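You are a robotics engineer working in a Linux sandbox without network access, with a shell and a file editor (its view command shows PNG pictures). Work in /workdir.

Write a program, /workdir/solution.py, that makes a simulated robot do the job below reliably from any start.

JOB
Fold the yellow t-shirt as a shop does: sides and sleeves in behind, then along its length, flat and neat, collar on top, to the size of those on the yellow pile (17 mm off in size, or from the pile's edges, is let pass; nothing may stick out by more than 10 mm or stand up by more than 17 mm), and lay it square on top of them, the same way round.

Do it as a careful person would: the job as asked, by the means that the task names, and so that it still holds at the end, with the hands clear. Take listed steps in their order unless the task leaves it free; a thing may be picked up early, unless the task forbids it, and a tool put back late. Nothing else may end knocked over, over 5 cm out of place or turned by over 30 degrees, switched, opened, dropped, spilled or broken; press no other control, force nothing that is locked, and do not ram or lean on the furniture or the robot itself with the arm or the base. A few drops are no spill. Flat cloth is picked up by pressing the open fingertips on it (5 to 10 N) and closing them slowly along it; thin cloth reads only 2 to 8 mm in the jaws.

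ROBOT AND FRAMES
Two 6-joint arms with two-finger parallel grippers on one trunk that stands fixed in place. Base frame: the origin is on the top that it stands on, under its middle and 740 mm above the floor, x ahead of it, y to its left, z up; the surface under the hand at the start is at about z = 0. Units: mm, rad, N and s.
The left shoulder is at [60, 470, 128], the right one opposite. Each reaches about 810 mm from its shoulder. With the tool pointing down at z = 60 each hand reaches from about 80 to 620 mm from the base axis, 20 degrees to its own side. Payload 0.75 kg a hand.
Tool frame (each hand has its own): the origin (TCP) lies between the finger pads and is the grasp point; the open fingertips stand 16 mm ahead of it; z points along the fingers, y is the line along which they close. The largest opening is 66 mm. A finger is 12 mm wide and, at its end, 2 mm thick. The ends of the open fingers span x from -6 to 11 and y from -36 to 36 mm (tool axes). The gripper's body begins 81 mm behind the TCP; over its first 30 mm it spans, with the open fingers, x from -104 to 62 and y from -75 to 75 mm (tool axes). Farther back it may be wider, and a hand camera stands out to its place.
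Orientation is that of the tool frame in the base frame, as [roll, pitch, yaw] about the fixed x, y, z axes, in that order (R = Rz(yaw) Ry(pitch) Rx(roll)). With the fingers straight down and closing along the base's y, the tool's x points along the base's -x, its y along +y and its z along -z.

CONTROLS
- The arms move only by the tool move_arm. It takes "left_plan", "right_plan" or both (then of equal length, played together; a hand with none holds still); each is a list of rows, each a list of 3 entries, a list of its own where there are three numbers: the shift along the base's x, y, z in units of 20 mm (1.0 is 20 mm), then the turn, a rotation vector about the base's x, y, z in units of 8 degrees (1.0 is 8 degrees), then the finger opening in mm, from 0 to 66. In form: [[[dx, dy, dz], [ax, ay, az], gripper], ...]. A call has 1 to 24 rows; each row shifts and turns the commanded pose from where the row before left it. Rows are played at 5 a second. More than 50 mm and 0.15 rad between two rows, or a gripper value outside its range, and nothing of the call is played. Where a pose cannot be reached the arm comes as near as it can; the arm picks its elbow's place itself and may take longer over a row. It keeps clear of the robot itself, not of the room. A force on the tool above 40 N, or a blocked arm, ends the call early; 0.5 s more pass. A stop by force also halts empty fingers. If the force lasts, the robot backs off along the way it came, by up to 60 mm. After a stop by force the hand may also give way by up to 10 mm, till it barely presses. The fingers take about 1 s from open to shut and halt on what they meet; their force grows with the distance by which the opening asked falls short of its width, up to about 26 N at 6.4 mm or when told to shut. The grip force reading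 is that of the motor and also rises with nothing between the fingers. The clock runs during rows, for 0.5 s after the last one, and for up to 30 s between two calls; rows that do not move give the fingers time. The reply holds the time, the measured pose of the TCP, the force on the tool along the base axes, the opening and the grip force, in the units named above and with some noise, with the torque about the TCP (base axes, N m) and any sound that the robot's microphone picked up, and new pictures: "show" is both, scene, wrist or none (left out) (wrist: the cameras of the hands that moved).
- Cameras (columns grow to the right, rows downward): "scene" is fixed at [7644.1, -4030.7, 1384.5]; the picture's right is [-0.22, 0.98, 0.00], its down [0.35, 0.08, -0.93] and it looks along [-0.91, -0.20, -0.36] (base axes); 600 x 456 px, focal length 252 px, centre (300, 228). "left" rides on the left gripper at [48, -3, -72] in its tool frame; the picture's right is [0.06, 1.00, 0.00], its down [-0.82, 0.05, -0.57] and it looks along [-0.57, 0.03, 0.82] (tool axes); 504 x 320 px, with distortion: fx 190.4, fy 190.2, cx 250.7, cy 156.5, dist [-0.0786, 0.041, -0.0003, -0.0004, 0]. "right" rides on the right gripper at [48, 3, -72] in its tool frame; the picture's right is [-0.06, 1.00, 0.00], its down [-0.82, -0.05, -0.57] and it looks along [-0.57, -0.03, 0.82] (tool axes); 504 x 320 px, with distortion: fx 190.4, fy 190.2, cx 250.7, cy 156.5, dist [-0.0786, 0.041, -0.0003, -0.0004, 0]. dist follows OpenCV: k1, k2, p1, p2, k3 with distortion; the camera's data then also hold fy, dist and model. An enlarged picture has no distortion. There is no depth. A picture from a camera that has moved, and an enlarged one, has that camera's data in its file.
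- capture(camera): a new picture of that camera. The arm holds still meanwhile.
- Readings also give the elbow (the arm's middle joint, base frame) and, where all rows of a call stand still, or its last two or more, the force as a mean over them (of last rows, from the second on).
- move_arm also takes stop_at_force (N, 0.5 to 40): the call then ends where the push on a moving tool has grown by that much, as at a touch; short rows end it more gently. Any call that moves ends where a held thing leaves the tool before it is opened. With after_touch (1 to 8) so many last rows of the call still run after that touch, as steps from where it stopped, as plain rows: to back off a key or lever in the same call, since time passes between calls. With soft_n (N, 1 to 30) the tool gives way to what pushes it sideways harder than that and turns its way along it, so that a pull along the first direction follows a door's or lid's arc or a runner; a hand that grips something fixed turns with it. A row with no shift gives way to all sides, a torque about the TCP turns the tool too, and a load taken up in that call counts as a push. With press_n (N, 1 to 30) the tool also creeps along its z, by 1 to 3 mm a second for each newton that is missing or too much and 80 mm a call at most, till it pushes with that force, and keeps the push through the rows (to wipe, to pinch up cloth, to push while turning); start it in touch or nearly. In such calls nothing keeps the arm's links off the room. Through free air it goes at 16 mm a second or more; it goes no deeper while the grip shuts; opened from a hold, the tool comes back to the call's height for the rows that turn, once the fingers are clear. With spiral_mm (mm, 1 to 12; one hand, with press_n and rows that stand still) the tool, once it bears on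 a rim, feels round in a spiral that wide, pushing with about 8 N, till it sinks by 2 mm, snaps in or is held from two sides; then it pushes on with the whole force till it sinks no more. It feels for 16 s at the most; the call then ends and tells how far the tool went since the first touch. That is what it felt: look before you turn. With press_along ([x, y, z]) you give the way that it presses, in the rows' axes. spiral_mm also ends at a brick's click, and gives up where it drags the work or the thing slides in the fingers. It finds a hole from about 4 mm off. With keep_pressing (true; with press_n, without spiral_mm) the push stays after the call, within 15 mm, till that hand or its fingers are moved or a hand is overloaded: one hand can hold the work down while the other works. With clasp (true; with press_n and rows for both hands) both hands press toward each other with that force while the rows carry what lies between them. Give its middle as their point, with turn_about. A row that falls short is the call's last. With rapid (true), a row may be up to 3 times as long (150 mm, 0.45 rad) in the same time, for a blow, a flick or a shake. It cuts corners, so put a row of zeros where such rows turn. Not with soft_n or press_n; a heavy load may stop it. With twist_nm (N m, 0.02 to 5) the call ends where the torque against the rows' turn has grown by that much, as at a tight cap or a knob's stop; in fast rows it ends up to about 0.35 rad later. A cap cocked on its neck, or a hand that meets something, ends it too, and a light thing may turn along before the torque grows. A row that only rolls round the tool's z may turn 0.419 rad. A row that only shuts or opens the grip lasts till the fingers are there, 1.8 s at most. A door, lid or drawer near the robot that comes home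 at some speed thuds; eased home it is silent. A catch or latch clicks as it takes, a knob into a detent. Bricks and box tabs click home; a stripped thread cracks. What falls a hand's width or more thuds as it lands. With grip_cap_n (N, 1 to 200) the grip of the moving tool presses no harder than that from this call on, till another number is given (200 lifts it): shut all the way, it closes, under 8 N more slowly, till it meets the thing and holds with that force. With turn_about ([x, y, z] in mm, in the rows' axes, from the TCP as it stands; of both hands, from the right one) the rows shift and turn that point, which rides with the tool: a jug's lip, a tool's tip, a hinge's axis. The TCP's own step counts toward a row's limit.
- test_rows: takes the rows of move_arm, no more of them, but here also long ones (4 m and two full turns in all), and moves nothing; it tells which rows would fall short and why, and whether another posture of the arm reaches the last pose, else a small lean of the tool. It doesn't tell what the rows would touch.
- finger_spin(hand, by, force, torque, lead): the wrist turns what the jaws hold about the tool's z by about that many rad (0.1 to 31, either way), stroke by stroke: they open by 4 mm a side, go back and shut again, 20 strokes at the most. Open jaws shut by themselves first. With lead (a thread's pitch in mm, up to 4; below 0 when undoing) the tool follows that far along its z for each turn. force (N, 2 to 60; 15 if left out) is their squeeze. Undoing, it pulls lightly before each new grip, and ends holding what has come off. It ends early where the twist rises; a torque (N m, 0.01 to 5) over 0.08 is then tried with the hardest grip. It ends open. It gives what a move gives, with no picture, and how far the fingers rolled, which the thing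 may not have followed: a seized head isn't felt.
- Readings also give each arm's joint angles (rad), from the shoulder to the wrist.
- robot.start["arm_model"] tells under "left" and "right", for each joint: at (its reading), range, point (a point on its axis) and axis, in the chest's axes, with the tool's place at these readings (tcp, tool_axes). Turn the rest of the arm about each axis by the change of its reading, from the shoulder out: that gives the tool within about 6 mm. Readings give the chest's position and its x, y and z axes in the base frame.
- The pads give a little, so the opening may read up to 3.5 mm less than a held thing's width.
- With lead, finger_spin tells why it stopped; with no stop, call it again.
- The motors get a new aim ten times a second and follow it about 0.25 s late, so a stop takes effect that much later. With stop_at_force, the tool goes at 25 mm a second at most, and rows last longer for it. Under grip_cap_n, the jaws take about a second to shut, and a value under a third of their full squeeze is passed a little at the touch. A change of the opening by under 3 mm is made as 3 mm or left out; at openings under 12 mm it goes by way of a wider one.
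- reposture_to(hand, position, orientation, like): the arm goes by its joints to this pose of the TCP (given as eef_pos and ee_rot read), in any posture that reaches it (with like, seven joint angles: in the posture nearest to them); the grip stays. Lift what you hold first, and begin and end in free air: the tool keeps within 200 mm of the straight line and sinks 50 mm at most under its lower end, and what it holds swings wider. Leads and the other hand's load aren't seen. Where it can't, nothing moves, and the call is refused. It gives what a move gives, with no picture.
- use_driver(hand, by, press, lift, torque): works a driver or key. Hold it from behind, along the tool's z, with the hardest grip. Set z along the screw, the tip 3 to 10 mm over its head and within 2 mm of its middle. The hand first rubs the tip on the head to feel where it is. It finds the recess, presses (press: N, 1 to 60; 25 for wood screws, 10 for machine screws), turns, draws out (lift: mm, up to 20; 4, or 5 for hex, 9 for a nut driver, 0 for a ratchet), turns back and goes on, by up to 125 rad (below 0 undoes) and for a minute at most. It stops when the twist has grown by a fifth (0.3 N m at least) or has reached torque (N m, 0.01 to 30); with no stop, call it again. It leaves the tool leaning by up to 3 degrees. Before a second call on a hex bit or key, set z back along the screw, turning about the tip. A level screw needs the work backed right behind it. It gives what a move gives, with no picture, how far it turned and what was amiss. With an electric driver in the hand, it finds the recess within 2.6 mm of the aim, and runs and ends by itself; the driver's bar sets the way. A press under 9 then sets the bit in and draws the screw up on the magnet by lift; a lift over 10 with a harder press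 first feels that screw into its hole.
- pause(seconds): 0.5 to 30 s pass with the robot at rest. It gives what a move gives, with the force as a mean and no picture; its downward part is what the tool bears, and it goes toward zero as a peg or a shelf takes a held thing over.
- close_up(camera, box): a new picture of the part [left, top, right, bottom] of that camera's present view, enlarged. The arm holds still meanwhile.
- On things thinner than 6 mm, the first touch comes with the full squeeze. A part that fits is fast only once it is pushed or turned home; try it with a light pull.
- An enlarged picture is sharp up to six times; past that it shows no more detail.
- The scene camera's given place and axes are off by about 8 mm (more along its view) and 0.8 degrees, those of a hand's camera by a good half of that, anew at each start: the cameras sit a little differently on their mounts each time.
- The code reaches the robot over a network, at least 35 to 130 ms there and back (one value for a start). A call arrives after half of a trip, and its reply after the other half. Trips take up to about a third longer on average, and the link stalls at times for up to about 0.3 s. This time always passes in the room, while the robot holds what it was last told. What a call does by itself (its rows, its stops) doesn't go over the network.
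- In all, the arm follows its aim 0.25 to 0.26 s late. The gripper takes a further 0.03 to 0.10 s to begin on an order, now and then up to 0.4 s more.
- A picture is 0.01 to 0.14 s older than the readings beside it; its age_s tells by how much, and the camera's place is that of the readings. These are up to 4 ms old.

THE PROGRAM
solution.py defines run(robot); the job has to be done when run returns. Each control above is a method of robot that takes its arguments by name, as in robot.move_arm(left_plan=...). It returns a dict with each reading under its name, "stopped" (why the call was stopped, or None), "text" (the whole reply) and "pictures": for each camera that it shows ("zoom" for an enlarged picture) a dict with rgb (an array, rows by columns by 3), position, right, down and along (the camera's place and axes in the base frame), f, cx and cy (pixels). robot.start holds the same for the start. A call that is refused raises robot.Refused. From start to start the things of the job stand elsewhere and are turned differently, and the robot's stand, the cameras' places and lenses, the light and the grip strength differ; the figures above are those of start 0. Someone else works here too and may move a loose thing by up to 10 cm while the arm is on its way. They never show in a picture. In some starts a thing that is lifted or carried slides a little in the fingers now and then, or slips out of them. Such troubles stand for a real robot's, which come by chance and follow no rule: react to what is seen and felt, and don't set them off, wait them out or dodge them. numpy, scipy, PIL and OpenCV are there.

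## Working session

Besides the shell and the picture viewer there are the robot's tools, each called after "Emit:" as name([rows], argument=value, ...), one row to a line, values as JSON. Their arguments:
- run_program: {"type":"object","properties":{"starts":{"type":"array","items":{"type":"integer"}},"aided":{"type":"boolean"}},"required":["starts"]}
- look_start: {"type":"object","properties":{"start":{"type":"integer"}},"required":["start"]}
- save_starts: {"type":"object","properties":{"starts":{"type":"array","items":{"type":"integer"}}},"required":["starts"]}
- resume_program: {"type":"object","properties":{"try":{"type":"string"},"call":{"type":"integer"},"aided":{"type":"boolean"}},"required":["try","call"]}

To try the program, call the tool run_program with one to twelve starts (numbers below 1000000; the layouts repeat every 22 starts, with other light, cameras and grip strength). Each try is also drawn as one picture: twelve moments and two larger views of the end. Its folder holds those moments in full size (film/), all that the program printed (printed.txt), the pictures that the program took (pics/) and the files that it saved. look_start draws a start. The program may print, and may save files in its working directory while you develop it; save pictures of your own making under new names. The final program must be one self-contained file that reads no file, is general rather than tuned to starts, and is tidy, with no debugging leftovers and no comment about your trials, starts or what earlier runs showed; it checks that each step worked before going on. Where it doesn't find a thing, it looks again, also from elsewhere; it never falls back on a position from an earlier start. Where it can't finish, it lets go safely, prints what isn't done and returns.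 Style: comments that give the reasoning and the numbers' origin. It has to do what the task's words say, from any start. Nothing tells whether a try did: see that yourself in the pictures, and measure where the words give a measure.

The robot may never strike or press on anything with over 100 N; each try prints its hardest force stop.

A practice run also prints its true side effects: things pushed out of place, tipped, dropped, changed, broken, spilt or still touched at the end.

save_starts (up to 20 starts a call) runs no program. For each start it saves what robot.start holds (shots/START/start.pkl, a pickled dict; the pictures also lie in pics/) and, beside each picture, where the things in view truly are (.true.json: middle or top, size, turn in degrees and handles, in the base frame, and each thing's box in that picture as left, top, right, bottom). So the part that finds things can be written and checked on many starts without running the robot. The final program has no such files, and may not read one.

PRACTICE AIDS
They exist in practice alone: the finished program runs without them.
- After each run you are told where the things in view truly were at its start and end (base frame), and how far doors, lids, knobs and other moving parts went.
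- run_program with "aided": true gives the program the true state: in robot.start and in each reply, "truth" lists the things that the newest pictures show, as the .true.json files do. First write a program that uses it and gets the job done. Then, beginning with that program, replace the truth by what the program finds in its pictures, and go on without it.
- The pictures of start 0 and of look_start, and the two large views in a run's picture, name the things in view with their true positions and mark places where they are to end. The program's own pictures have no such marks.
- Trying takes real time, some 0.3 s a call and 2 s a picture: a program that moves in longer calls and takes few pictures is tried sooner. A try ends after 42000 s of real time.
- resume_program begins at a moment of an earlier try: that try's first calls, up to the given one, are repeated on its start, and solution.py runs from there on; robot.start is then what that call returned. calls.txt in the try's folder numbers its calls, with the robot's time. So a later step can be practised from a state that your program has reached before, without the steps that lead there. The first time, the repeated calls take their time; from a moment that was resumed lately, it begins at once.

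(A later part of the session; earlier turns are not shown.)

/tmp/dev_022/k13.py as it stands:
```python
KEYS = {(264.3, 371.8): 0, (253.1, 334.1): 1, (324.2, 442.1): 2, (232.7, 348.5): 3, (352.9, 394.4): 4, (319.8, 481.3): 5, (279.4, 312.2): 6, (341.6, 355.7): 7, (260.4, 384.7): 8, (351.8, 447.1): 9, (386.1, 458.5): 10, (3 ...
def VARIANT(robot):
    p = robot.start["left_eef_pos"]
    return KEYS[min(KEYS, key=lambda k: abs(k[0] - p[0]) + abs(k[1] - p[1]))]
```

View /tmp/a.png

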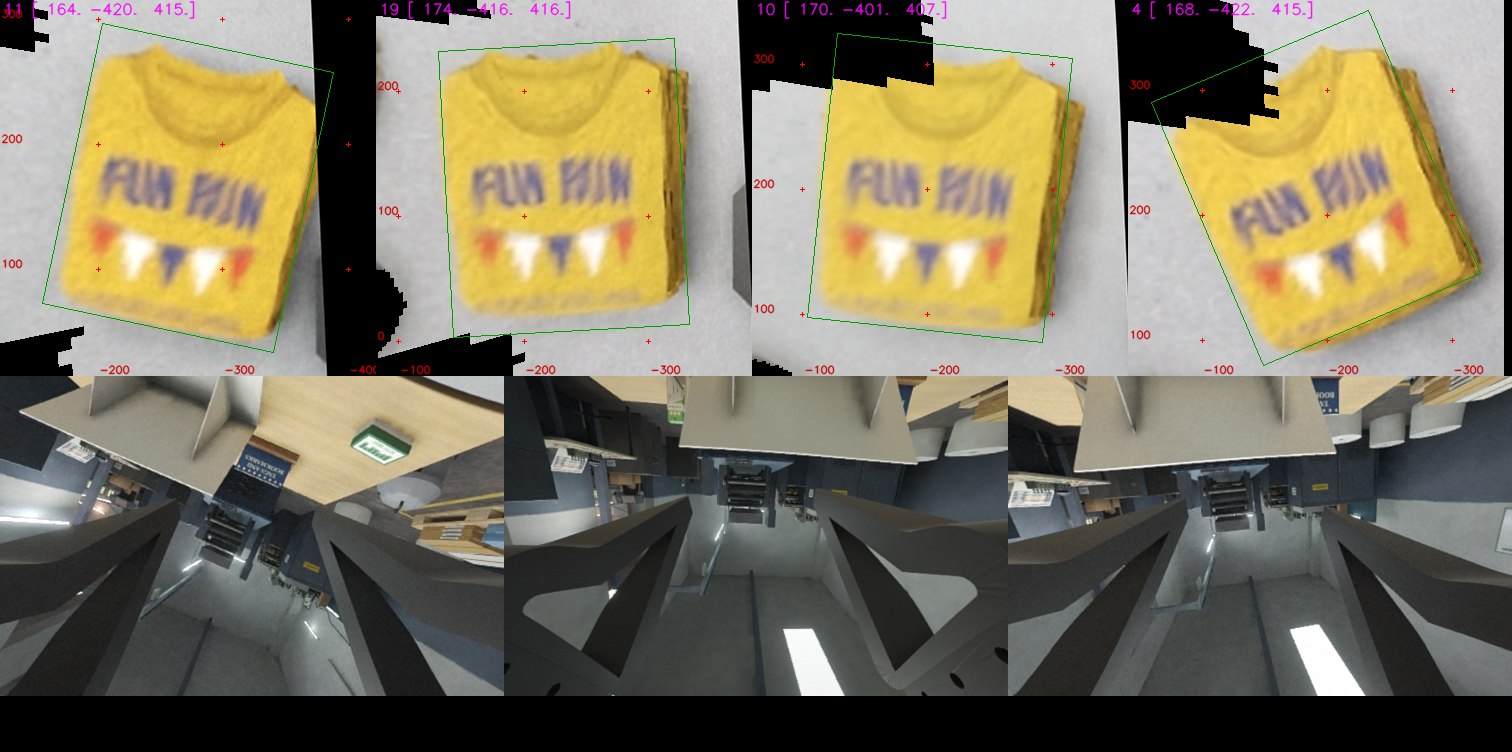

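```bash
cd /workdir/dev; ls -la; wc -l p*.py lib2.py e11.py e12.py k13.py; cat p0_dev.py p1_core.py
```

```text
total 372
drwxr-xr-x 3 agent agent  4096 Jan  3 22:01 .
drwxr-xr-x 7 agent agent  4096 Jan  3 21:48 ..
-rwxr-xr-x 1 agent agent   138 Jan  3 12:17 build.sh
-rw-r--r-- 1 agent agent  1267 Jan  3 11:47 e1.py
-rw-r--r-- 1 agent agent  7343 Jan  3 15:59 e10.py
-rw-r--r-- 1 agent agent  7430 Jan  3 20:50 e11.py
-rw-r--r-- 1 agent agent  3801 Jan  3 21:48 e12.py
-rw-r--r-- 1 agent agent  1377 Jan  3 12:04 e2.py
-rw-r--r-- 1 agent agent  1031 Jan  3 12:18 e3.py
-rw-r--r-- 1 agent agent  4069 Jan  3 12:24 e4.py
-rw-r--r-- 1 agent agent  1846 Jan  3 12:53 e5.py
-rw-r--r-- 1 agent agent  1275 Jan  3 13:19 e6.py
-rw-r--r-- 1 agent agent  1840 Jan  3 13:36 e7.py
-rw-r--r-- 1 agent agent   984 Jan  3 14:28 e8.py
-rw-r--r-- 1 agent agent  5543 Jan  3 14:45 e9.py
-rw-r--r-- 1 agent agent  3783 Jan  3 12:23 fake.py
-rw-r--r-- 1 agent agent  1988 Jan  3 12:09 fitk.py
-rw-r--r-- 1 agent agent   374 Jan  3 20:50 fk.py
-rw-r--r-- 1 agent agent   372 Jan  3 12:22 k13.py
-rw-r--r-- 1 agent agent   312 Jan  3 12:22 keys.py
-rw-r--r-- 1 agent agent  4805 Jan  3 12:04 lib0.py
-rw-r--r-- 1 agent agent  4277 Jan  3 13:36 lib1.py
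-rw-r--r-- 1 agent agent  1438 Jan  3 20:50 lib2.py
-rw-r--r-- 1 agent agent   732 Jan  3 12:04 mont.py
-rw-r--r-- 1 agent agent  2516 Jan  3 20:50 off.py
drwxr-xr-x 2 agent agent  4096 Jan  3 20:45 old
-rw-r--r-- 1 agent agent 21399 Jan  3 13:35 old_p1_core.txt
-rw-r--r-- 1 agent agent  2906 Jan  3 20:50 p0_dev.py
-rw-r--r-- 1 agent agent 30313 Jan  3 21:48 p1_core.py
-rw-r--r-- 1 agent agent  8095 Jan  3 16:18 p2_see.py
-rw-r--r-- 1 agent agent  4586 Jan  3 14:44 p3_shape.py
-rw-r--r-- 1 agent agent 12548 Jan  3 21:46 p4_hands.py
-rw-r--r-- 1 agent agent  8486 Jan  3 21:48 p5_fold.py
-rw-r--r-- 1 agent agent   927 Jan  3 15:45 piles.json
-rw-r--r-- 1 agent agent   894 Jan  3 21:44 res.py
-rw-r--r-- 1 agent agent  5447 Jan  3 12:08 sfm.py
-rw-r--r-- 1 agent agent  4368 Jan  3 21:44 states.py
-rw-r--r-- 1 agent agent   597 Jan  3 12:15 t1.py
-rw-r--r-- 1 agent agent  1159 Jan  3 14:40 t10.py
-rw-r--r-- 1 agent agent  1301 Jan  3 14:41 t11.py
-rw-r--r-- 1 agent agent   690 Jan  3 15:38 t12.py
-rw-r--r-- 1 agent agent   336 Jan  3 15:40 t13.py
-rw-r--r-- 1 agent agent   680 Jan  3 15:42 t14.py
-rw-r--r-- 1 agent agent   882 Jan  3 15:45 t15.py
-rw-r--r-- 1 agent agent   978 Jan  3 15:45 t16.py
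-rw-r--r-- 1 agent agent   841 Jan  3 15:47 t17.py
-rw-r--r-- 1 agent agent  1770 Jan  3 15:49 t18.py
-rw-r--r-- 1 agent agent  1215 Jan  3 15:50 t19.py
-rw-r--r-- 1 agent agent   831 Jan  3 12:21 t2.py
-rw-r--r-- 1 agent agent   905 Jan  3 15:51 t20.py
-rw-r--r-- 1 agent agent   361 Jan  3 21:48 t21.py
-rw-r--r-- 1 agent agent  1494 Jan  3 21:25 t22.py
-rw-r--r-- 1 agent agent   922 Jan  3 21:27 t23.py
-rw-r--r-- 1 agent agent  1066 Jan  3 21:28 t24.py
-rw-r--r-- 1 agent agent   690 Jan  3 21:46 t25.py
-rw-r--r-- 1 agent agent   806 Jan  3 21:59 t26.py
-rw-r--r-- 1 agent agent   694 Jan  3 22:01 t27.py
-rw-r--r-- 1 agent agent   249 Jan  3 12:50 t3.py
-rw-r--r-- 1 agent agent   496 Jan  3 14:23 t4.py
-rw-r--r-- 1 agent agent  1520 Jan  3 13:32 t5.py
-rw-r--r-- 1 agent agent   378 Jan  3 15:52 t6.py
-rw-r--r-- 1 agent agent  1462 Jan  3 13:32 t7.py
-rw-r--r-- 1 agent agent   575 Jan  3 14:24 t8.py
-rw-r--r-- 1 agent agent   359 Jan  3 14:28 t9.py
-rw-r--r-- 1 agent agent  9607 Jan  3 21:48 x.py
   48 p0_dev.py
  599 p1_core.py
  157 p2_see.py
   92 p3_shape.py
  243 p4_hands.py
  170 p5_fold.py
   25 lib2.py
  106 e11.py
   59 e12.py
    4 k13.py
 1503 total
import pickle, time
_LOG = []; _T0 = time.time(); _OUT = []
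def NOTE(*a):
    import numpy as np
    with np.printoptions(suppress=True, linewidth=200, precision=2):
        _OUT.append(" ".join(str(x) for x in a))
def TRACE(arms, control, arguments, reply):
    import numpy as np
    r = arms.reading
    _LOG.append((control, {k: v for k, v in arguments.items()}, {k: v for k, v in reply.items() if k != "pictures"}))
    if control in ("capture", "close_up"): return
    s = f"#{len(_LOG)} t={r['time_s']} wall={time.time()-_T0:.0f} " + ",".join(k for k in arguments if "plan" not in k)
    for h in ("left", "right"):
        if h + "_plan" in arguments:
            s += f" |{h[0]} n={len(arguments[h+'_plan'])} {arms.tip(h).round(1)} e={(arms.read_pose(h)[0]-forward(h,arms.goal[h])[0]).round(0)} w={r[h+'_width']} Fz={r[h+'_wrist_force'][2]}"
    if reply.get("stopped"): s += " STOPPED " + str(reply["stopped"])[:70]
    s += "".join(" SHORT " + str(v) for k, v in reply.items() if "out of reach" in k)
    NOTE(s)
_KEEP = {}
def KEEP(name, x): _KEEP[name] = x
def SHOW(name, rgb):
    import cv2, numpy as np
    cv2.imwrite(f"v_{name}.jpg", np.ascontiguousarray(np.clip(rgb, 0, 255).astype(np.uint8)[..., ::-1]), [1, 93])
def PACK(x):
    if isinstance(x, (list, tuple)): return [PACK(y) for y in x]
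    if isinstance(x, dict): return {k: PACK(v) for k, v in x.items()}
    if type(x).__name__ == "View": return {"__view__": {**x.__dict__, "unhidden": None, "rgb": cv2.imencode(".jpg", x.rgb[..., ::-1], [1, 97, cv2.IMWRITE_JPEG_SAMPLING_FACTOR, cv2.IMWRITE_JPEG_SAMPLING_FACTOR_444])[1]}}
    return x
def DUMP():
    open("log.txt", "w").write("\n".join(_OUT) + "\n")
    pickle.dump((_LOG, PACK(_KEEP)), open("log.pkl", "wb"))
def TRUTH(arms, name="yellow t-shirt"):
    for c, a, r in _LOG[::-1]:
        t = [x for x in r.get("truth") or [] if x["name"] == name]
        if t: return max(t, key=lambda x: x["centre"][2])
def CHECK(arms, paths):
    import numpy as np
    n = len(next(iter(paths.values())))
    J = [{h: paths[h][i] if h in paths else arms.joints(h) for h in HANDS} for i in range(n)]
    g = min(arm_gap(j) for j in J); p = min(pole_gap(h, j[h]) for j in J for h in paths); t = max(arms.intrusion(h, j[h]) for j in J for h in paths)
    m = min(min((j[h] - Q_MIN).min(), (Q_MAX - j[h]).min()) for j in J for h in paths)
    if g < 15 or p < 8 or t > 5 or m < -.03: NOTE(f"TIGHT arms {g:.0f} pole {p:.0f} intrusion {t:.0f} joints {m:.2f}")
def PEEK(arms, hands, what):
    _KEEP.setdefault("peek", []).extend([what, len(_LOG), arms.view(h, (126, 90, 378, 250))] for h in hands)
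def FAKE(arms, frame, u0, u1, v):
    if hasattr(arms.robot, "tex"):
        P = Plan((300, 0), np.array([500, 500]), 2.); m = np.full(P.shape + (3,), 200.); l = frame.local(P.xy)
        m[(l[..., 0] > u0) & (l[..., 0] < u1) & (np.abs(l[..., 1]) < v)] = (230, 190, 70); arms.robot.tex = (P, m)
import itertools
import math

import cv2
import numpy as np
from scipy import ndimage, optimize
from scipy.spatial.transform import Rotation

# ---------------------------------------------------------------------------
# Kinematics.  Lengths and joint ranges are those of robot.start["arm_model"]:
# an upper arm of 300 mm with a 60 mm crank, a forearm of 300 mm and 200 mm
# from the spherical wrist to the TCP.
# ---------------------------------------------------------------------------
HANDS = ("left", "right")
SHOULDER = {"left": np.array([60., 470., 128.]), "right": np.array([60., -470., 128.])}
UPPER, CRANK, FORE, HAND = 300., 60., 300., 200.
# The joint ranges less a margin; the elbow is also kept from stretching out
# and the wrist from its straight, singular place.
Q_MIN = np.array([-2.98, -1.75, 0.50, -2.9, 0.22, -2.95])
Q_MAX = np.array([2.98, 1.16, 3.00, 2.9, 2.12, 2.95])
WRIST_REACH = 590.   # from the shoulder, with the elbow still bent by 25 degrees
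STIFFNESS = np.array([450e3] * 3 + [100e3] * 3)     # N mm for each rad
TIP = 16.        # the fingertips stand this far ahead of the TCP
OPEN = 66.
# The outline of the gripper's body where it begins, in the tool's axes.
SHELL = np.array([(x, y, -81.) for x in (-104, -20, 62) for y in (-75, 0, 75)])
DRAWN_IN = np.array([-0.55, 1.45, 0., 2.0, 0.])    # all joints but the waist: hand near, high and pointing down
UP = np.array([0., 0., 1.])
rad = math.radians


class Trouble(Exception):
    """A step could not be done; the message tells which."""


def rot_y(a):
    c, s = math.cos(a), math.sin(a)
    return np.array([[c, 0, s], [0, 1, 0], [-s, 0, c]])


def rot_z(a):
    c, s = math.cos(a), math.sin(a)
    return np.array([[c, -s, 0], [s, c, 0], [0, 0, 1]])


def rot(vector):
    return cv2.Rodrigues(np.asarray(vector, float))[0]


def rot_vector(matrix):
    return Rotation.from_matrix(matrix).as_rotvec()


def unit(v):
    v = np.asarray(v, float)
    return v / (np.linalg.norm(v) + 1e-12)


def wrap(a):
    return (a + math.pi) % (2 * math.pi) - math.pi


def heading(v):
    return math.atan2(v[1], v[0])


def towards(a):
    return np.array([math.cos(a), math.sin(a)])


def at(xy, z):
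    return np.array([xy[0], xy[1], z], float)


def bearing(hand, p):
    """The direction from a hand's shoulder to a point."""
    return heading(np.asarray(p)[:2] - SHOULDER[hand][:2])


def tool(yaw, lean=(0., 0.)):
    """Fingers down and closing across `yaw`; then their tips are swung the way of `lean`, by its length."""
    return rot([lean[1], -lean[0], 0.]) @ rot_z(yaw) @ np.diag([-1., 1., -1.])


def make_spot(xy, z, yaw, lean=(0., 0.)):
    """A spot is a place for the fingertips together with the tool's yaw and lean."""
    return np.array([xy[0], xy[1], z, yaw, lean[0], lean[1]], float)


def shifted(spot, xy=(0., 0.), z=0.):
    return spot + [xy[0], xy[1], z, 0, 0, 0]


def forward(hand, q):
    """TCP, tool axes, elbow and wrist at the six joint angles q."""
    r = rot_z(q[0]) @ rot_y(q[1])
    elbow = SHOULDER[hand] + r @ [CRANK, 0, UPPER]
    r = r @ rot_y(q[2])
    wrist = elbow + FORE * r[:, 2]
    r = r @ rot_z(q[3]) @ rot_y(q[4]) @ rot_z(q[5])
    return wrist + HAND * r[:, 2], r, elbow, wrist


def inverse(hand, p, r):
    """The elbow-up joint angles for a pose; out of reach, the elbow comes out straight."""
    w = np.asarray(p, float) - HAND * r[:, 2] - SHOULDER[hand]
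    upper, crank = math.hypot(UPPER, CRANK), math.atan2(CRANK, UPPER)
    c = min(1., max(-1., (w @ w - upper ** 2 - FORE ** 2) / (2 * upper * FORE)))
    bend = math.acos(c)
    q0 = heading(w)
    q1 = math.atan2(math.hypot(w[0], w[1]), w[2]) - math.atan2(FORE * math.sin(bend), upper + FORE * c) - crank
    m = (rot_z(q0) @ rot_y(q1 + bend + crank)).T @ r
    return np.array([q0, q1, bend + crank, math.atan2(m[1, 2], m[0, 2]),
                     math.acos(min(1., max(-1., m[2, 2]))), math.atan2(m[2, 1], -m[2, 0])])


def reachable(hand, p, r):
    q = inverse(hand, p, r)
    return bool(np.all(q > Q_MIN) and np.all(q < Q_MAX))


def posture(hand, spot):
    """Joint angles for a spot.  Where the reach asks for it, the fingers lean farther from the shoulder."""
    tip, lean, away = spot[:3], spot[4:], towards(bearing(hand, spot))
    for _ in range(25):
        r = tool(spot[3], lean)
        q = inverse(hand, tip - TIP * r[:, 2], r)
        stretch = np.linalg.norm(tip - (HAND + TIP) * r[:, 2] - SHOULDER[hand])
        lack = max((stretch - WRIST_REACH) / (HAND + TIP), q[4] - Q_MAX[4] + 0.01)
        if lack < 0.002 or lean @ away > rad(100):
            break
        lean = lean + 1.2 * lack * away
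    return q


def angle_between(r0, r1):
    return math.acos(max(-1., min(1., (np.trace(r1 @ r0.T) - 1) / 2)))


def lag(q):
    """How far each joint trails its command, and how far it sags under it.

    Measured on slow moves: the friction band is some tenths of a degree, and at the shoulder
    both it and the sag grow with the arm's overhang.
    """
    upper, fore = math.sin(q[1] + math.atan2(CRANK, UPPER)), math.sin(q[1] + q[2])
    load = upper + 0.6 * fore + 0.13 * math.sin(q[1] + q[2] + q[4])
    return (np.radians([0.2, 0.45 + 0.5 * abs(load), 0.52, 0.2, 0.27, 0.2]),
            np.radians([0, 1.1 * load - 0.64, 0.33, 0, 0, 0]))


def fingertips(hand, q):
    p, r = forward(hand, q)[:2]
    return p + TIP * r[:, 2]


def give(hand, q):
    """How the fingertips yield to a push, as a matrix in mm for each newton, from the joints' measured stiffness."""
    tip = fingertips(hand, q)
    levers = np.array([fingertips(hand, q + step) - tip for step in np.eye(6) / 1000]) * 1000
    return levers.T / STIFFNESS @ levers


def body(hand, q):
    """The arm as balls (x, y, z, radius): links of about 40 mm, and the gripper's wide body."""
    p, r, elbow, wrist = forward(hand, q)
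    balls = [(*(elbow + (wrist - elbow) * t), 42) for t in (0, .25, .5, .75, 1)]
    return np.array(balls + [(*(p + r @ c), size) for c, size in (
        ((0, 0, -150), 55), ((0, 40, -100), 45), ((0, -40, -100), 45), ((-70, 0, -105), 42),
        ((45, 0, -85), 28), ((0, 0, -50), 38), ((0, 0, -5), 25))])


def pole_gap(hand, q):
    """Room between the arm and the robot's pole, which stands on the origin and is 45 mm in radius."""
    balls = body(hand, q)
    return (np.hypot(balls[:, 0], balls[:, 1]) - balls[:, 3]).min() - 45


def arm_gap(joints):
    """Room between the two arms."""
    a, b = (body(hand, joints[hand]) for hand in HANDS)
    return (np.linalg.norm(a[:, None, :3] - b[:, :3], axis=2) - a[:, 3:] - b[:, 3]).min()


def other(hand):
    return HANDS[hand == "left"]


# ---------------------------------------------------------------------------
# The two arms.  Poses given to and got from this class are true ones: the
# joint offsets found by calibrate() are taken into account both ways.
# ---------------------------------------------------------------------------
class Arms:
    def __init__(self, robot):
        self.robot = robot
        self.reading = robot.start
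        self.offset = {h: np.zeros(6) for h in HANDS}     # true minus read joint angles
        self.mount = {h: np.zeros(6) for h in HANDS}      # the camera's turn and shift on its mount
        self.aim = {h: self.read_pose(h) for h in HANDS}  # the commanded pose, as it is read
        self.goal = {h: self.read_joints(h) for h in HANDS}   # where the joints are meant to be, as read
        self.way = {h: np.zeros(6) for h in HANDS}        # the side of its friction band that each joint is on
        self.grip = {h: OPEN for h in HANDS}
        self.skyline = lambda points: np.zeros(len(points))   # heights to keep above, once the table is known
        self.spot = {}                                    # the last spot that each hand was sent to
        self.gain = {h: np.ones(3, np.float32) for h in HANDS}    # takes out each camera's colour cast

    def read_pose(self, hand):
        return (np.array(self.reading[hand + "_eef_pos"], float),
                Rotation.from_euler("xyz", self.reading[hand + "_ee_rot"]).as_matrix())

    def read_joints(self, hand):
        """Joint angles from the tool's pose, which is read finer than they are."""
        q = inverse(hand, *self.read_pose(hand))
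        if q[2] < Q_MIN[2] - 0.1:     # near the stretch the pose tells little about the elbow
            q = np.delete(self.reading[hand + "_joint angles"], 2)
            q = q * ([-1, 1, 1, -1, 1, -1] if hand == "left" else 1)
        return q

    def joints(self, hand):
        return self.goal[hand] + self.offset[hand]
< truncated lines 347-460 >
...h]) / 3 + dice.normal(0, 0.3, 6), Q_MIN, Q_MAX)
                    for h in free}

        routes = itertools.chain(
            [[goals]], [[{h: goals[h]}, goals] for h in goals], [[{h: drawn[h]}, goals] for h in free],
            [[drawn, goals], [drawn, turned, goals]], ([detour(here), goals] for _ in range(150)))
        for route in routes:
            stands = list(itertools.accumulate(route, lambda a, b: {**a, **b}, initial=here))
            if all(self.clear(leg, stand) for leg, stand in zip(route, stands)):
                for leg in route[:-1]:
                    self.swing(leg)
                return self.swing(goals, **options)
        NOTE("NO CLEAR ROUTE", here, goals)  # DEV
        raise Trouble("the arms have no clear way")

    def view(self, hand, box=None):
        if box is None:
            return View(self, hand, self.call("capture", camera=hand)["pictures"][hand])
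        return View(self, hand, self.call("close_up", camera=hand, box=[int(b) for b in box])["pictures"]["zoom"])


class Move:
    """Straight ways for the fingertips of one or both hands, strung together and then played at once."""

    def __init__(self, arms, hands):
        self.arms = arms
        self.paths, self.grips = {h: [] for h in hands}, {h: [] for h in hands}

    def to(self, spots=None, step=36., grip=None, rows=1):
        """Adds rows of at most `step` mm, over which the opening changes evenly to `grip`."""
        starts, ends = {h: self.arms.spot[h] for h in self.paths}, {}
        for hand, start in starts.items():
            end = ends[hand] = np.array((spots or {}).get(hand, start))
            end[3] = start[3] + wrap(end[3] - start[3])
            turn = angle_between(*(forward(hand, posture(hand, s))[1] for s in (start, end)))
            rows = max(rows, math.ceil(np.linalg.norm(end[:3] - start[:3]) / step), math.ceil(turn / step * 300))
        for hand, start in starts.items():
            opening = (self.grips[hand] or [self.arms.grip[hand]])[-1]
            self.paths[hand] += [posture(hand, s) for s in np.linspace(start, ends[hand], rows + 1)[1:]]
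            wanted = grip[hand] if isinstance(grip, dict) else opening if grip is None else grip
            self.grips[hand] += list(np.linspace(opening, wanted, rows + 1)[1:])
            self.arms.spot[hand] = ends[hand]
        return self

    def play(self, **options):
        arms = self.arms
        CHECK(arms, self.paths)  # DEV
        if arms.play(self.paths, self.grips, **options):
            return True
        for hand in self.paths:
            # Stopped on the way: go on from where the hand is.
            r = forward(hand, arms.joints(hand))[1]
            lean = unit(r[:2, 2]) * math.acos(max(-1., min(1., -r[2, 2])))
            tip = arms.tip(hand)
            arms.spot[hand] = make_spot(tip, tip[2], heading((tool(0, lean).T @ r)[:2, 0] * [1, -1]), lean)
        return False


class View:
    """A hand camera's picture, with the joint angles that it was taken at."""

    def __init__(self, arms, hand, picture):
        self.hand, self.rgb = hand, np.asarray(picture["rgb"])
        self.offset, self.mount = arms.offset[hand], arms.mount[hand]    # shared: calibrate() fills them in
        self.joints = arms.read_joints(hand)
        self.fellow = arms.joints(other(hand))
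        self.gain, self.unhidden = arms.gain[hand], None
        self.k = np.array([[picture["f"], 0, picture["cx"] - .5],
                           [0, picture.get("fy", picture["f"]), picture["cy"] - .5], [0, 0, 1]])
        self.dist = np.array(picture.get("dist", np.zeros(5)), float)
        p, r = arms.read_pose(hand)
        axes = Rotation.from_matrix(np.array([picture[a] for a in ("right", "down", "along")]).T).as_matrix()
        self.seat = r.T @ (np.array(picture["position"]) - p), r.T @ axes

    def camera(self, errors=None):
        """The camera's true place and axes."""
        offset, mount = (self.offset, self.mount) if errors is None else (errors[:6], errors[6:])
        p, r = forward(self.hand, self.joints + offset)[:2]
        return p + r @ (self.seat[0] + 1000 * mount[3:]), r @ rot(mount[:3]) @ self.seat[1]

    def rays(self, pixels):
        """Unit rays in the camera's axes."""
        n = cv2.undistortPointsIter(np.asarray(pixels, float).reshape(-1, 1, 2), self.k, self.dist,
                                    None, None, (3, 20, 1e-6))[:, 0]
        n = np.c_[n, np.ones(len(n))]
        return n / np.linalg.norm(n, axis=1, keepdims=True)

    def project(self, points):
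        """Pixels of points in the base frame; those behind the camera land outside the picture."""
        c, r = self.camera()
        v = (np.asarray(points, np.float32) - c.astype(np.float32)) @ r.astype(np.float32)
        n = v[..., :2] / np.maximum(v[..., 2:], 1e-3)
        r2 = np.minimum((n * n).sum(-1, keepdims=True), 9)
        n = n * (1 + self.dist[0] * r2 + self.dist[1] * r2 * r2)
        return np.clip(n * np.diag(self.k)[:2] + self.k[:2, 2], -99, 999).astype(np.float32)

    def free(self):
        """The pixels that the hand's own open fingers don't hide."""
        columns, rows = np.meshgrid(np.arange(0, self.rgb.shape[1], 4) + 1.5, np.arange(0, self.rgb.shape[0], 4) + 1.5)
        d = self.rays(np.c_[columns.ravel(), rows.ravel()]) @ (rot(self.mount[:3]) @ self.seat[1]).T
        eye = self.seat[0] + 1000 * self.mount[3:]
        # Each finger is a wedge: where a ray crosses the planes |y| = const of the finger,
        # it must pass ahead of the tip or beside the finger's flank, which widens backwards.
        hidden = np.zeros(len(d), bool)
        for y in (28, 33, 38, 46, 56, 68):
            t = (np.sign(d[:, 1]) * y - eye[1]) / np.where(np.abs(d[:, 1]) < 1e-6, 1e-6, d[:, 1])
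            x, z = eye[0] + t * d[:, 0], eye[2] + t * d[:, 2]
            back = TIP - z
            hidden |= (back > max(-8, 2.2 * (y - 42))) & (x < 14 + 0.16 * back)
        hidden = cv2.resize(hidden.reshape(rows.shape).astype(np.uint8), None, fx=4, fy=4, interpolation=cv2.INTER_NEAREST)
        return hidden[:self.rgb.shape[0], :self.rgb.shape[1]] == 0

    def blot(self, mask, points):
        """Clears the part of a mask that a convex body covers."""
        c, r = self.camera()
        v = (points - c) @ r
        ahead = v[:, 2] > 0.35 * np.linalg.norm(v, axis=1)
        if ahead.sum() > 2:
            v = v[ahead, :2] / v[ahead, 2:]
            r2 = (v * v).sum(1, keepdims=True)
            pixels = v * (1 + self.dist[0] * r2 + self.dist[1] * r2 * r2) * np.diag(self.k)[:2] + self.k[:2, 2]
            cv2.fillConvexPoly(mask, cv2.convexHull(pixels.round().astype(np.int32)), 0)

    def usable(self, bodies=()):
        """A weight for each pixel: 0 where the robot or one of the convex bodies is in the way, 1 well clear."""
        if self.unhidden is None:
            self.unhidden = self.free().astype(np.uint8)
            ball = np.array([unit(d) for d in itertools.product((-1, 0, 1), repeat=3)])
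            balls = [*body(other(self.hand), self.fellow), *((0, 0, z, 45) for z in range(20, 500, 40))]
            for *centre, radius in balls:
                self.blot(self.unhidden, centre + ball * (radius + 12))
        mask = self.unhidden.copy()
        for points in bodies:
            self.blot(mask, points)
        mask = cv2.copyMakeBorder(mask, 1, 1, 1, 1, cv2.BORDER_CONSTANT)
        return np.minimum(cv2.distanceTransform(mask, cv2.DIST_L2, 3)[1:-1, 1:-1] / 12, 1)


# ---------------------------------------------------------------------------
# Calibration.  The readings come from the motors, and each joint truly stands
# up to a few degrees from its reading.  These offsets and the cameras' seats
# are found by a bundle adjustment over pictures of the room.
# ---------------------------------------------------------------------------
def find_tracks(views):
    """Lists of (view, unit ray) for room features that several views show."""
    sift = cv2.SIFT_create(nfeatures=1500, contrastThreshold=0.01)
    rays, codes = [], []
    for view in views:
        grey = cv2.resize(cv2.cvtColor(view.rgb, cv2.COLOR_RGB2GRAY), None, fx=2, fy=2, interpolation=cv2.INTER_CUBIC)
        points, code = sift.detectAndCompute(grey, cv2.resize(view.free().astype(np.uint8), None, fx=2, fy=2))
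        if len(points) < 2:
            points, code = [cv2.KeyPoint(0, 0, 1)] * 2, np.ones((2, 128), np.float32)
        # Back to the small picture's pixels; SIFT's own doubling adds a quarter of a large one.
        rays.append(view.rays(np.array([p.pt for p in points]) / 2 - 0.375))
        codes.append(np.sqrt(code / (code.sum(1, keepdims=True) + 1e-6)))
    cameras = [view.camera() for view in views]
    parent = {}

    def root(key):
        while parent.setdefault(key, key) != key:
            key = parent[key]
        return key

    for i, (ci, ri) in enumerate(cameras):
        for j, (cj, rj) in enumerate(cameras[:i]):
            # The uncalibrated poses are good to some 8 degrees, which already rules out most pairings.
            gap = np.abs((rays[i] @ ri.T) @ np.cross(unit(ci - cj), rays[j] @ rj.T).T)
            cost = np.where(gap < 0.15, 2 - 2 * codes[i] @ codes[j].T, 2)
            best = cost.argmin(1)
            two = np.partition(cost, 1, axis=1)
            a = np.flatnonzero((two[:, 0] < 0.6 * two[:, 1]) & (two[:, 0] < 0.3))
            if len(a) < 12:
                continue
            b = best[a]
            _, good = cv2.findEssentialMat(rays[i][a, :2] / rays[i][a, 2:], rays[j][b, :2] / rays[j][b, 2:],
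                                           np.eye(3), cv2.RANSAC, 0.99, 0.004)
            if good is not None and good.sum() >= 10:
                for x, y in zip(a[good[:, 0] > 0], b[good[:, 0] > 0]):
                    parent[root((i, x))] = root((j, y))
    groups = {}
    for key in list(parent):
        groups.setdefault(root(key), []).append(key)
    return [[(i, rays[i][x]) for i, x in group] for group in groups.values()
            if len({i for i, _ in group}) == len(group) >= 3]


def calibrate(arms, views):
    """Sets the arms' offsets.  Returns how many sightings agree with them, for each hand."""
    tracks = find_tracks(views)
    if len(tracks) < 30:
        return dict.fromkeys(HANDS, 0)
    seen_by = np.array([i for t in tracks for i, _ in t])
    seen = np.array([ray for t in tracks for _, ray in t])
    point = np.repeat(np.arange(len(tracks)), [len(t) for t in tracks])
    side = np.array([HANDS.index(v.hand) for v in views])[seen_by]
    # A point is a direction from its first view and an inverse distance, so far walls do no harm.
    first = [views[t[0][0]].camera() for t in tracks]
    anchor = np.array([c for c, _ in first])
    ahead = np.array([r @ t[0][1] for (_, r), t in zip(first, tracks)])
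    across = np.cross(ahead, [.3, .2, .9])
    across /= np.linalg.norm(across, axis=1, keepdims=True)
    third = np.cross(ahead, across)

    def place(errors):
        cameras = [v.camera(errors[HANDS.index(v.hand)]) for v in views]
        return np.array([c for c, _ in cameras])[seen_by], np.array([r for _, r in cameras])[seen_by]

    def misses(cameras, points):
        d = (ahead + points[:, :1] * across + points[:, 1:2] * third)[point]
        d = np.einsum("nji,nj->ni", cameras[1], d + points[point, 2:] * (anchor[point] - cameras[0]) / 1000)
        return (d / np.linalg.norm(d, axis=1, keepdims=True) - seen) * views[0].k[0, 0]

    # Expected sizes (rad, m): joints near the hand are off the most; the mount by 0.5 degrees and 4 mm.
    spread = np.r_[np.radians([1.2, .4, .4, 2.5, 2.5, 2.5]), [rad(.4)] * 3, [.004] * 3]
    prior = np.tile((0.5 / spread) ** 2, 2)
    errors, points = np.zeros((2, 12)), np.tile([0, 0, .7], (len(tracks), 1))
    for sweep in range(26):
        cameras = place(errors)
        miss = misses(cameras, points)
        size = np.linalg.norm(miss, axis=1)
        weight = 1 / (1 + (size / max(.4, 20 * .75 ** sweep)) ** 2)
        by_arm = np.zeros((len(miss), 3, 24))
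        for k, e in enumerate(np.eye(12) * 1e-6):
            by_arm[np.arange(len(miss)), :, 12 * side + k] = (misses(place(errors + e), points) - miss) / 1e-6
        by_point = np.stack([(misses(cameras, points + e) - miss) / 1e-6 for e in np.eye(3) * 1e-6], 2)
        weighed = (by_point * weight[:, None, None]).transpose(0, 2, 1)
        starts = np.flatnonzero(np.diff(point, prepend=-1))
        own = np.linalg.inv(np.add.reduceat(weighed @ by_point, starts) + .3 * np.eye(3))
        mixed = np.add.reduceat(weighed @ by_arm, starts)
        pull = np.add.reduceat(weighed @ miss[:, :, None], starts)
        flat = by_arm.reshape(-1, 24)
        flat_weighed = flat * np.repeat(weight, 3)[:, None]
        normal = flat_weighed.T @ flat - mixed.reshape(-1, 24).T @ (own @ mixed).reshape(-1, 24) + np.diag(prior)
        slope = flat_weighed.T @ miss.ravel() - mixed.reshape(-1, 24).T @ (own @ pull).ravel() + prior * errors.ravel()
        change = -np.linalg.solve(normal, slope) * (sweep > 1)
        errors += change.reshape(2, 12)
        points -= (own @ (pull + mixed @ change[:, None]))[:, :, 0]
        points[:, 2] = np.clip(points[:, 2], .02, 15)
    for k, hand in enumerate(HANDS):
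        arms.offset[hand][:], arms.mount[hand][:] = errors[k, :6], errors[k, 6:]
    NOTE("cal", np.degrees(errors[:, :9]).round(2), (errors[:, 9:] * 1000).round(1), "sd", np.degrees(.3 * np.sqrt(np.diag(np.linalg.inv(normal)))).reshape(2, 12)[:, :6].round(2), "n", len(size), np.median(size))  # DEV
    return {hand: int(((size < 1) & (side == k)).sum()) for k, hand in enumerate(HANDS)}


# The survey, for the left hand (the right one's is its mirror image): TCP, heading and lean of the
# fingers, and the turn about them, in degrees.  In the first five the hand is near the middle, so both
# cameras get to see the same things from the same place, which ties the two waists together.
SURVEY = [((330, 60, 330), 0, 50, 0), ((340, 10, 300), -25, 35, 20), ((360, 40, 260), 25, 35, -15),
          ((320, 60, 250), 0, 15, 0), ((400, 60, 360), 0, 70, 0), ((370, 200, 340), -10, 55, 35),
          ((360, 340, 330), -20, 62, -30), ((300, 380, 400), -50, 45, 0), ((230, 330, 260), -70, 48, -35),
          ((250, 320, 230), -45, 25, 45), ((340, 330, 230), -5, 45, 0), ((350, 190, 300), -30, 45, -25)]


def survey(arms):
    """Takes both hands through the survey, half a round apart, and calibrates from their pictures."""
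    views = []
    for k in range(len(SURVEY)):
        goals = {}
        for hand, sign, shift in (("left", 1, 6), ("right", -1, 11)):
            p, yaw, lean, spin = SURVEY[(k + shift) % len(SURVEY)]
            goals[hand] = inverse(hand, np.multiply(p, [1, sign, 1]),
                                  tool(sign * rad(yaw), rad(lean) * towards(sign * rad(yaw))) @ rot_z(sign * rad(spin)))
        arms.swing(goals, rest=2)
        views += [arms.view(hand) for hand in HANDS]
    KEEP("survey", views)  # DEV
    return calibrate(arms, views)
```

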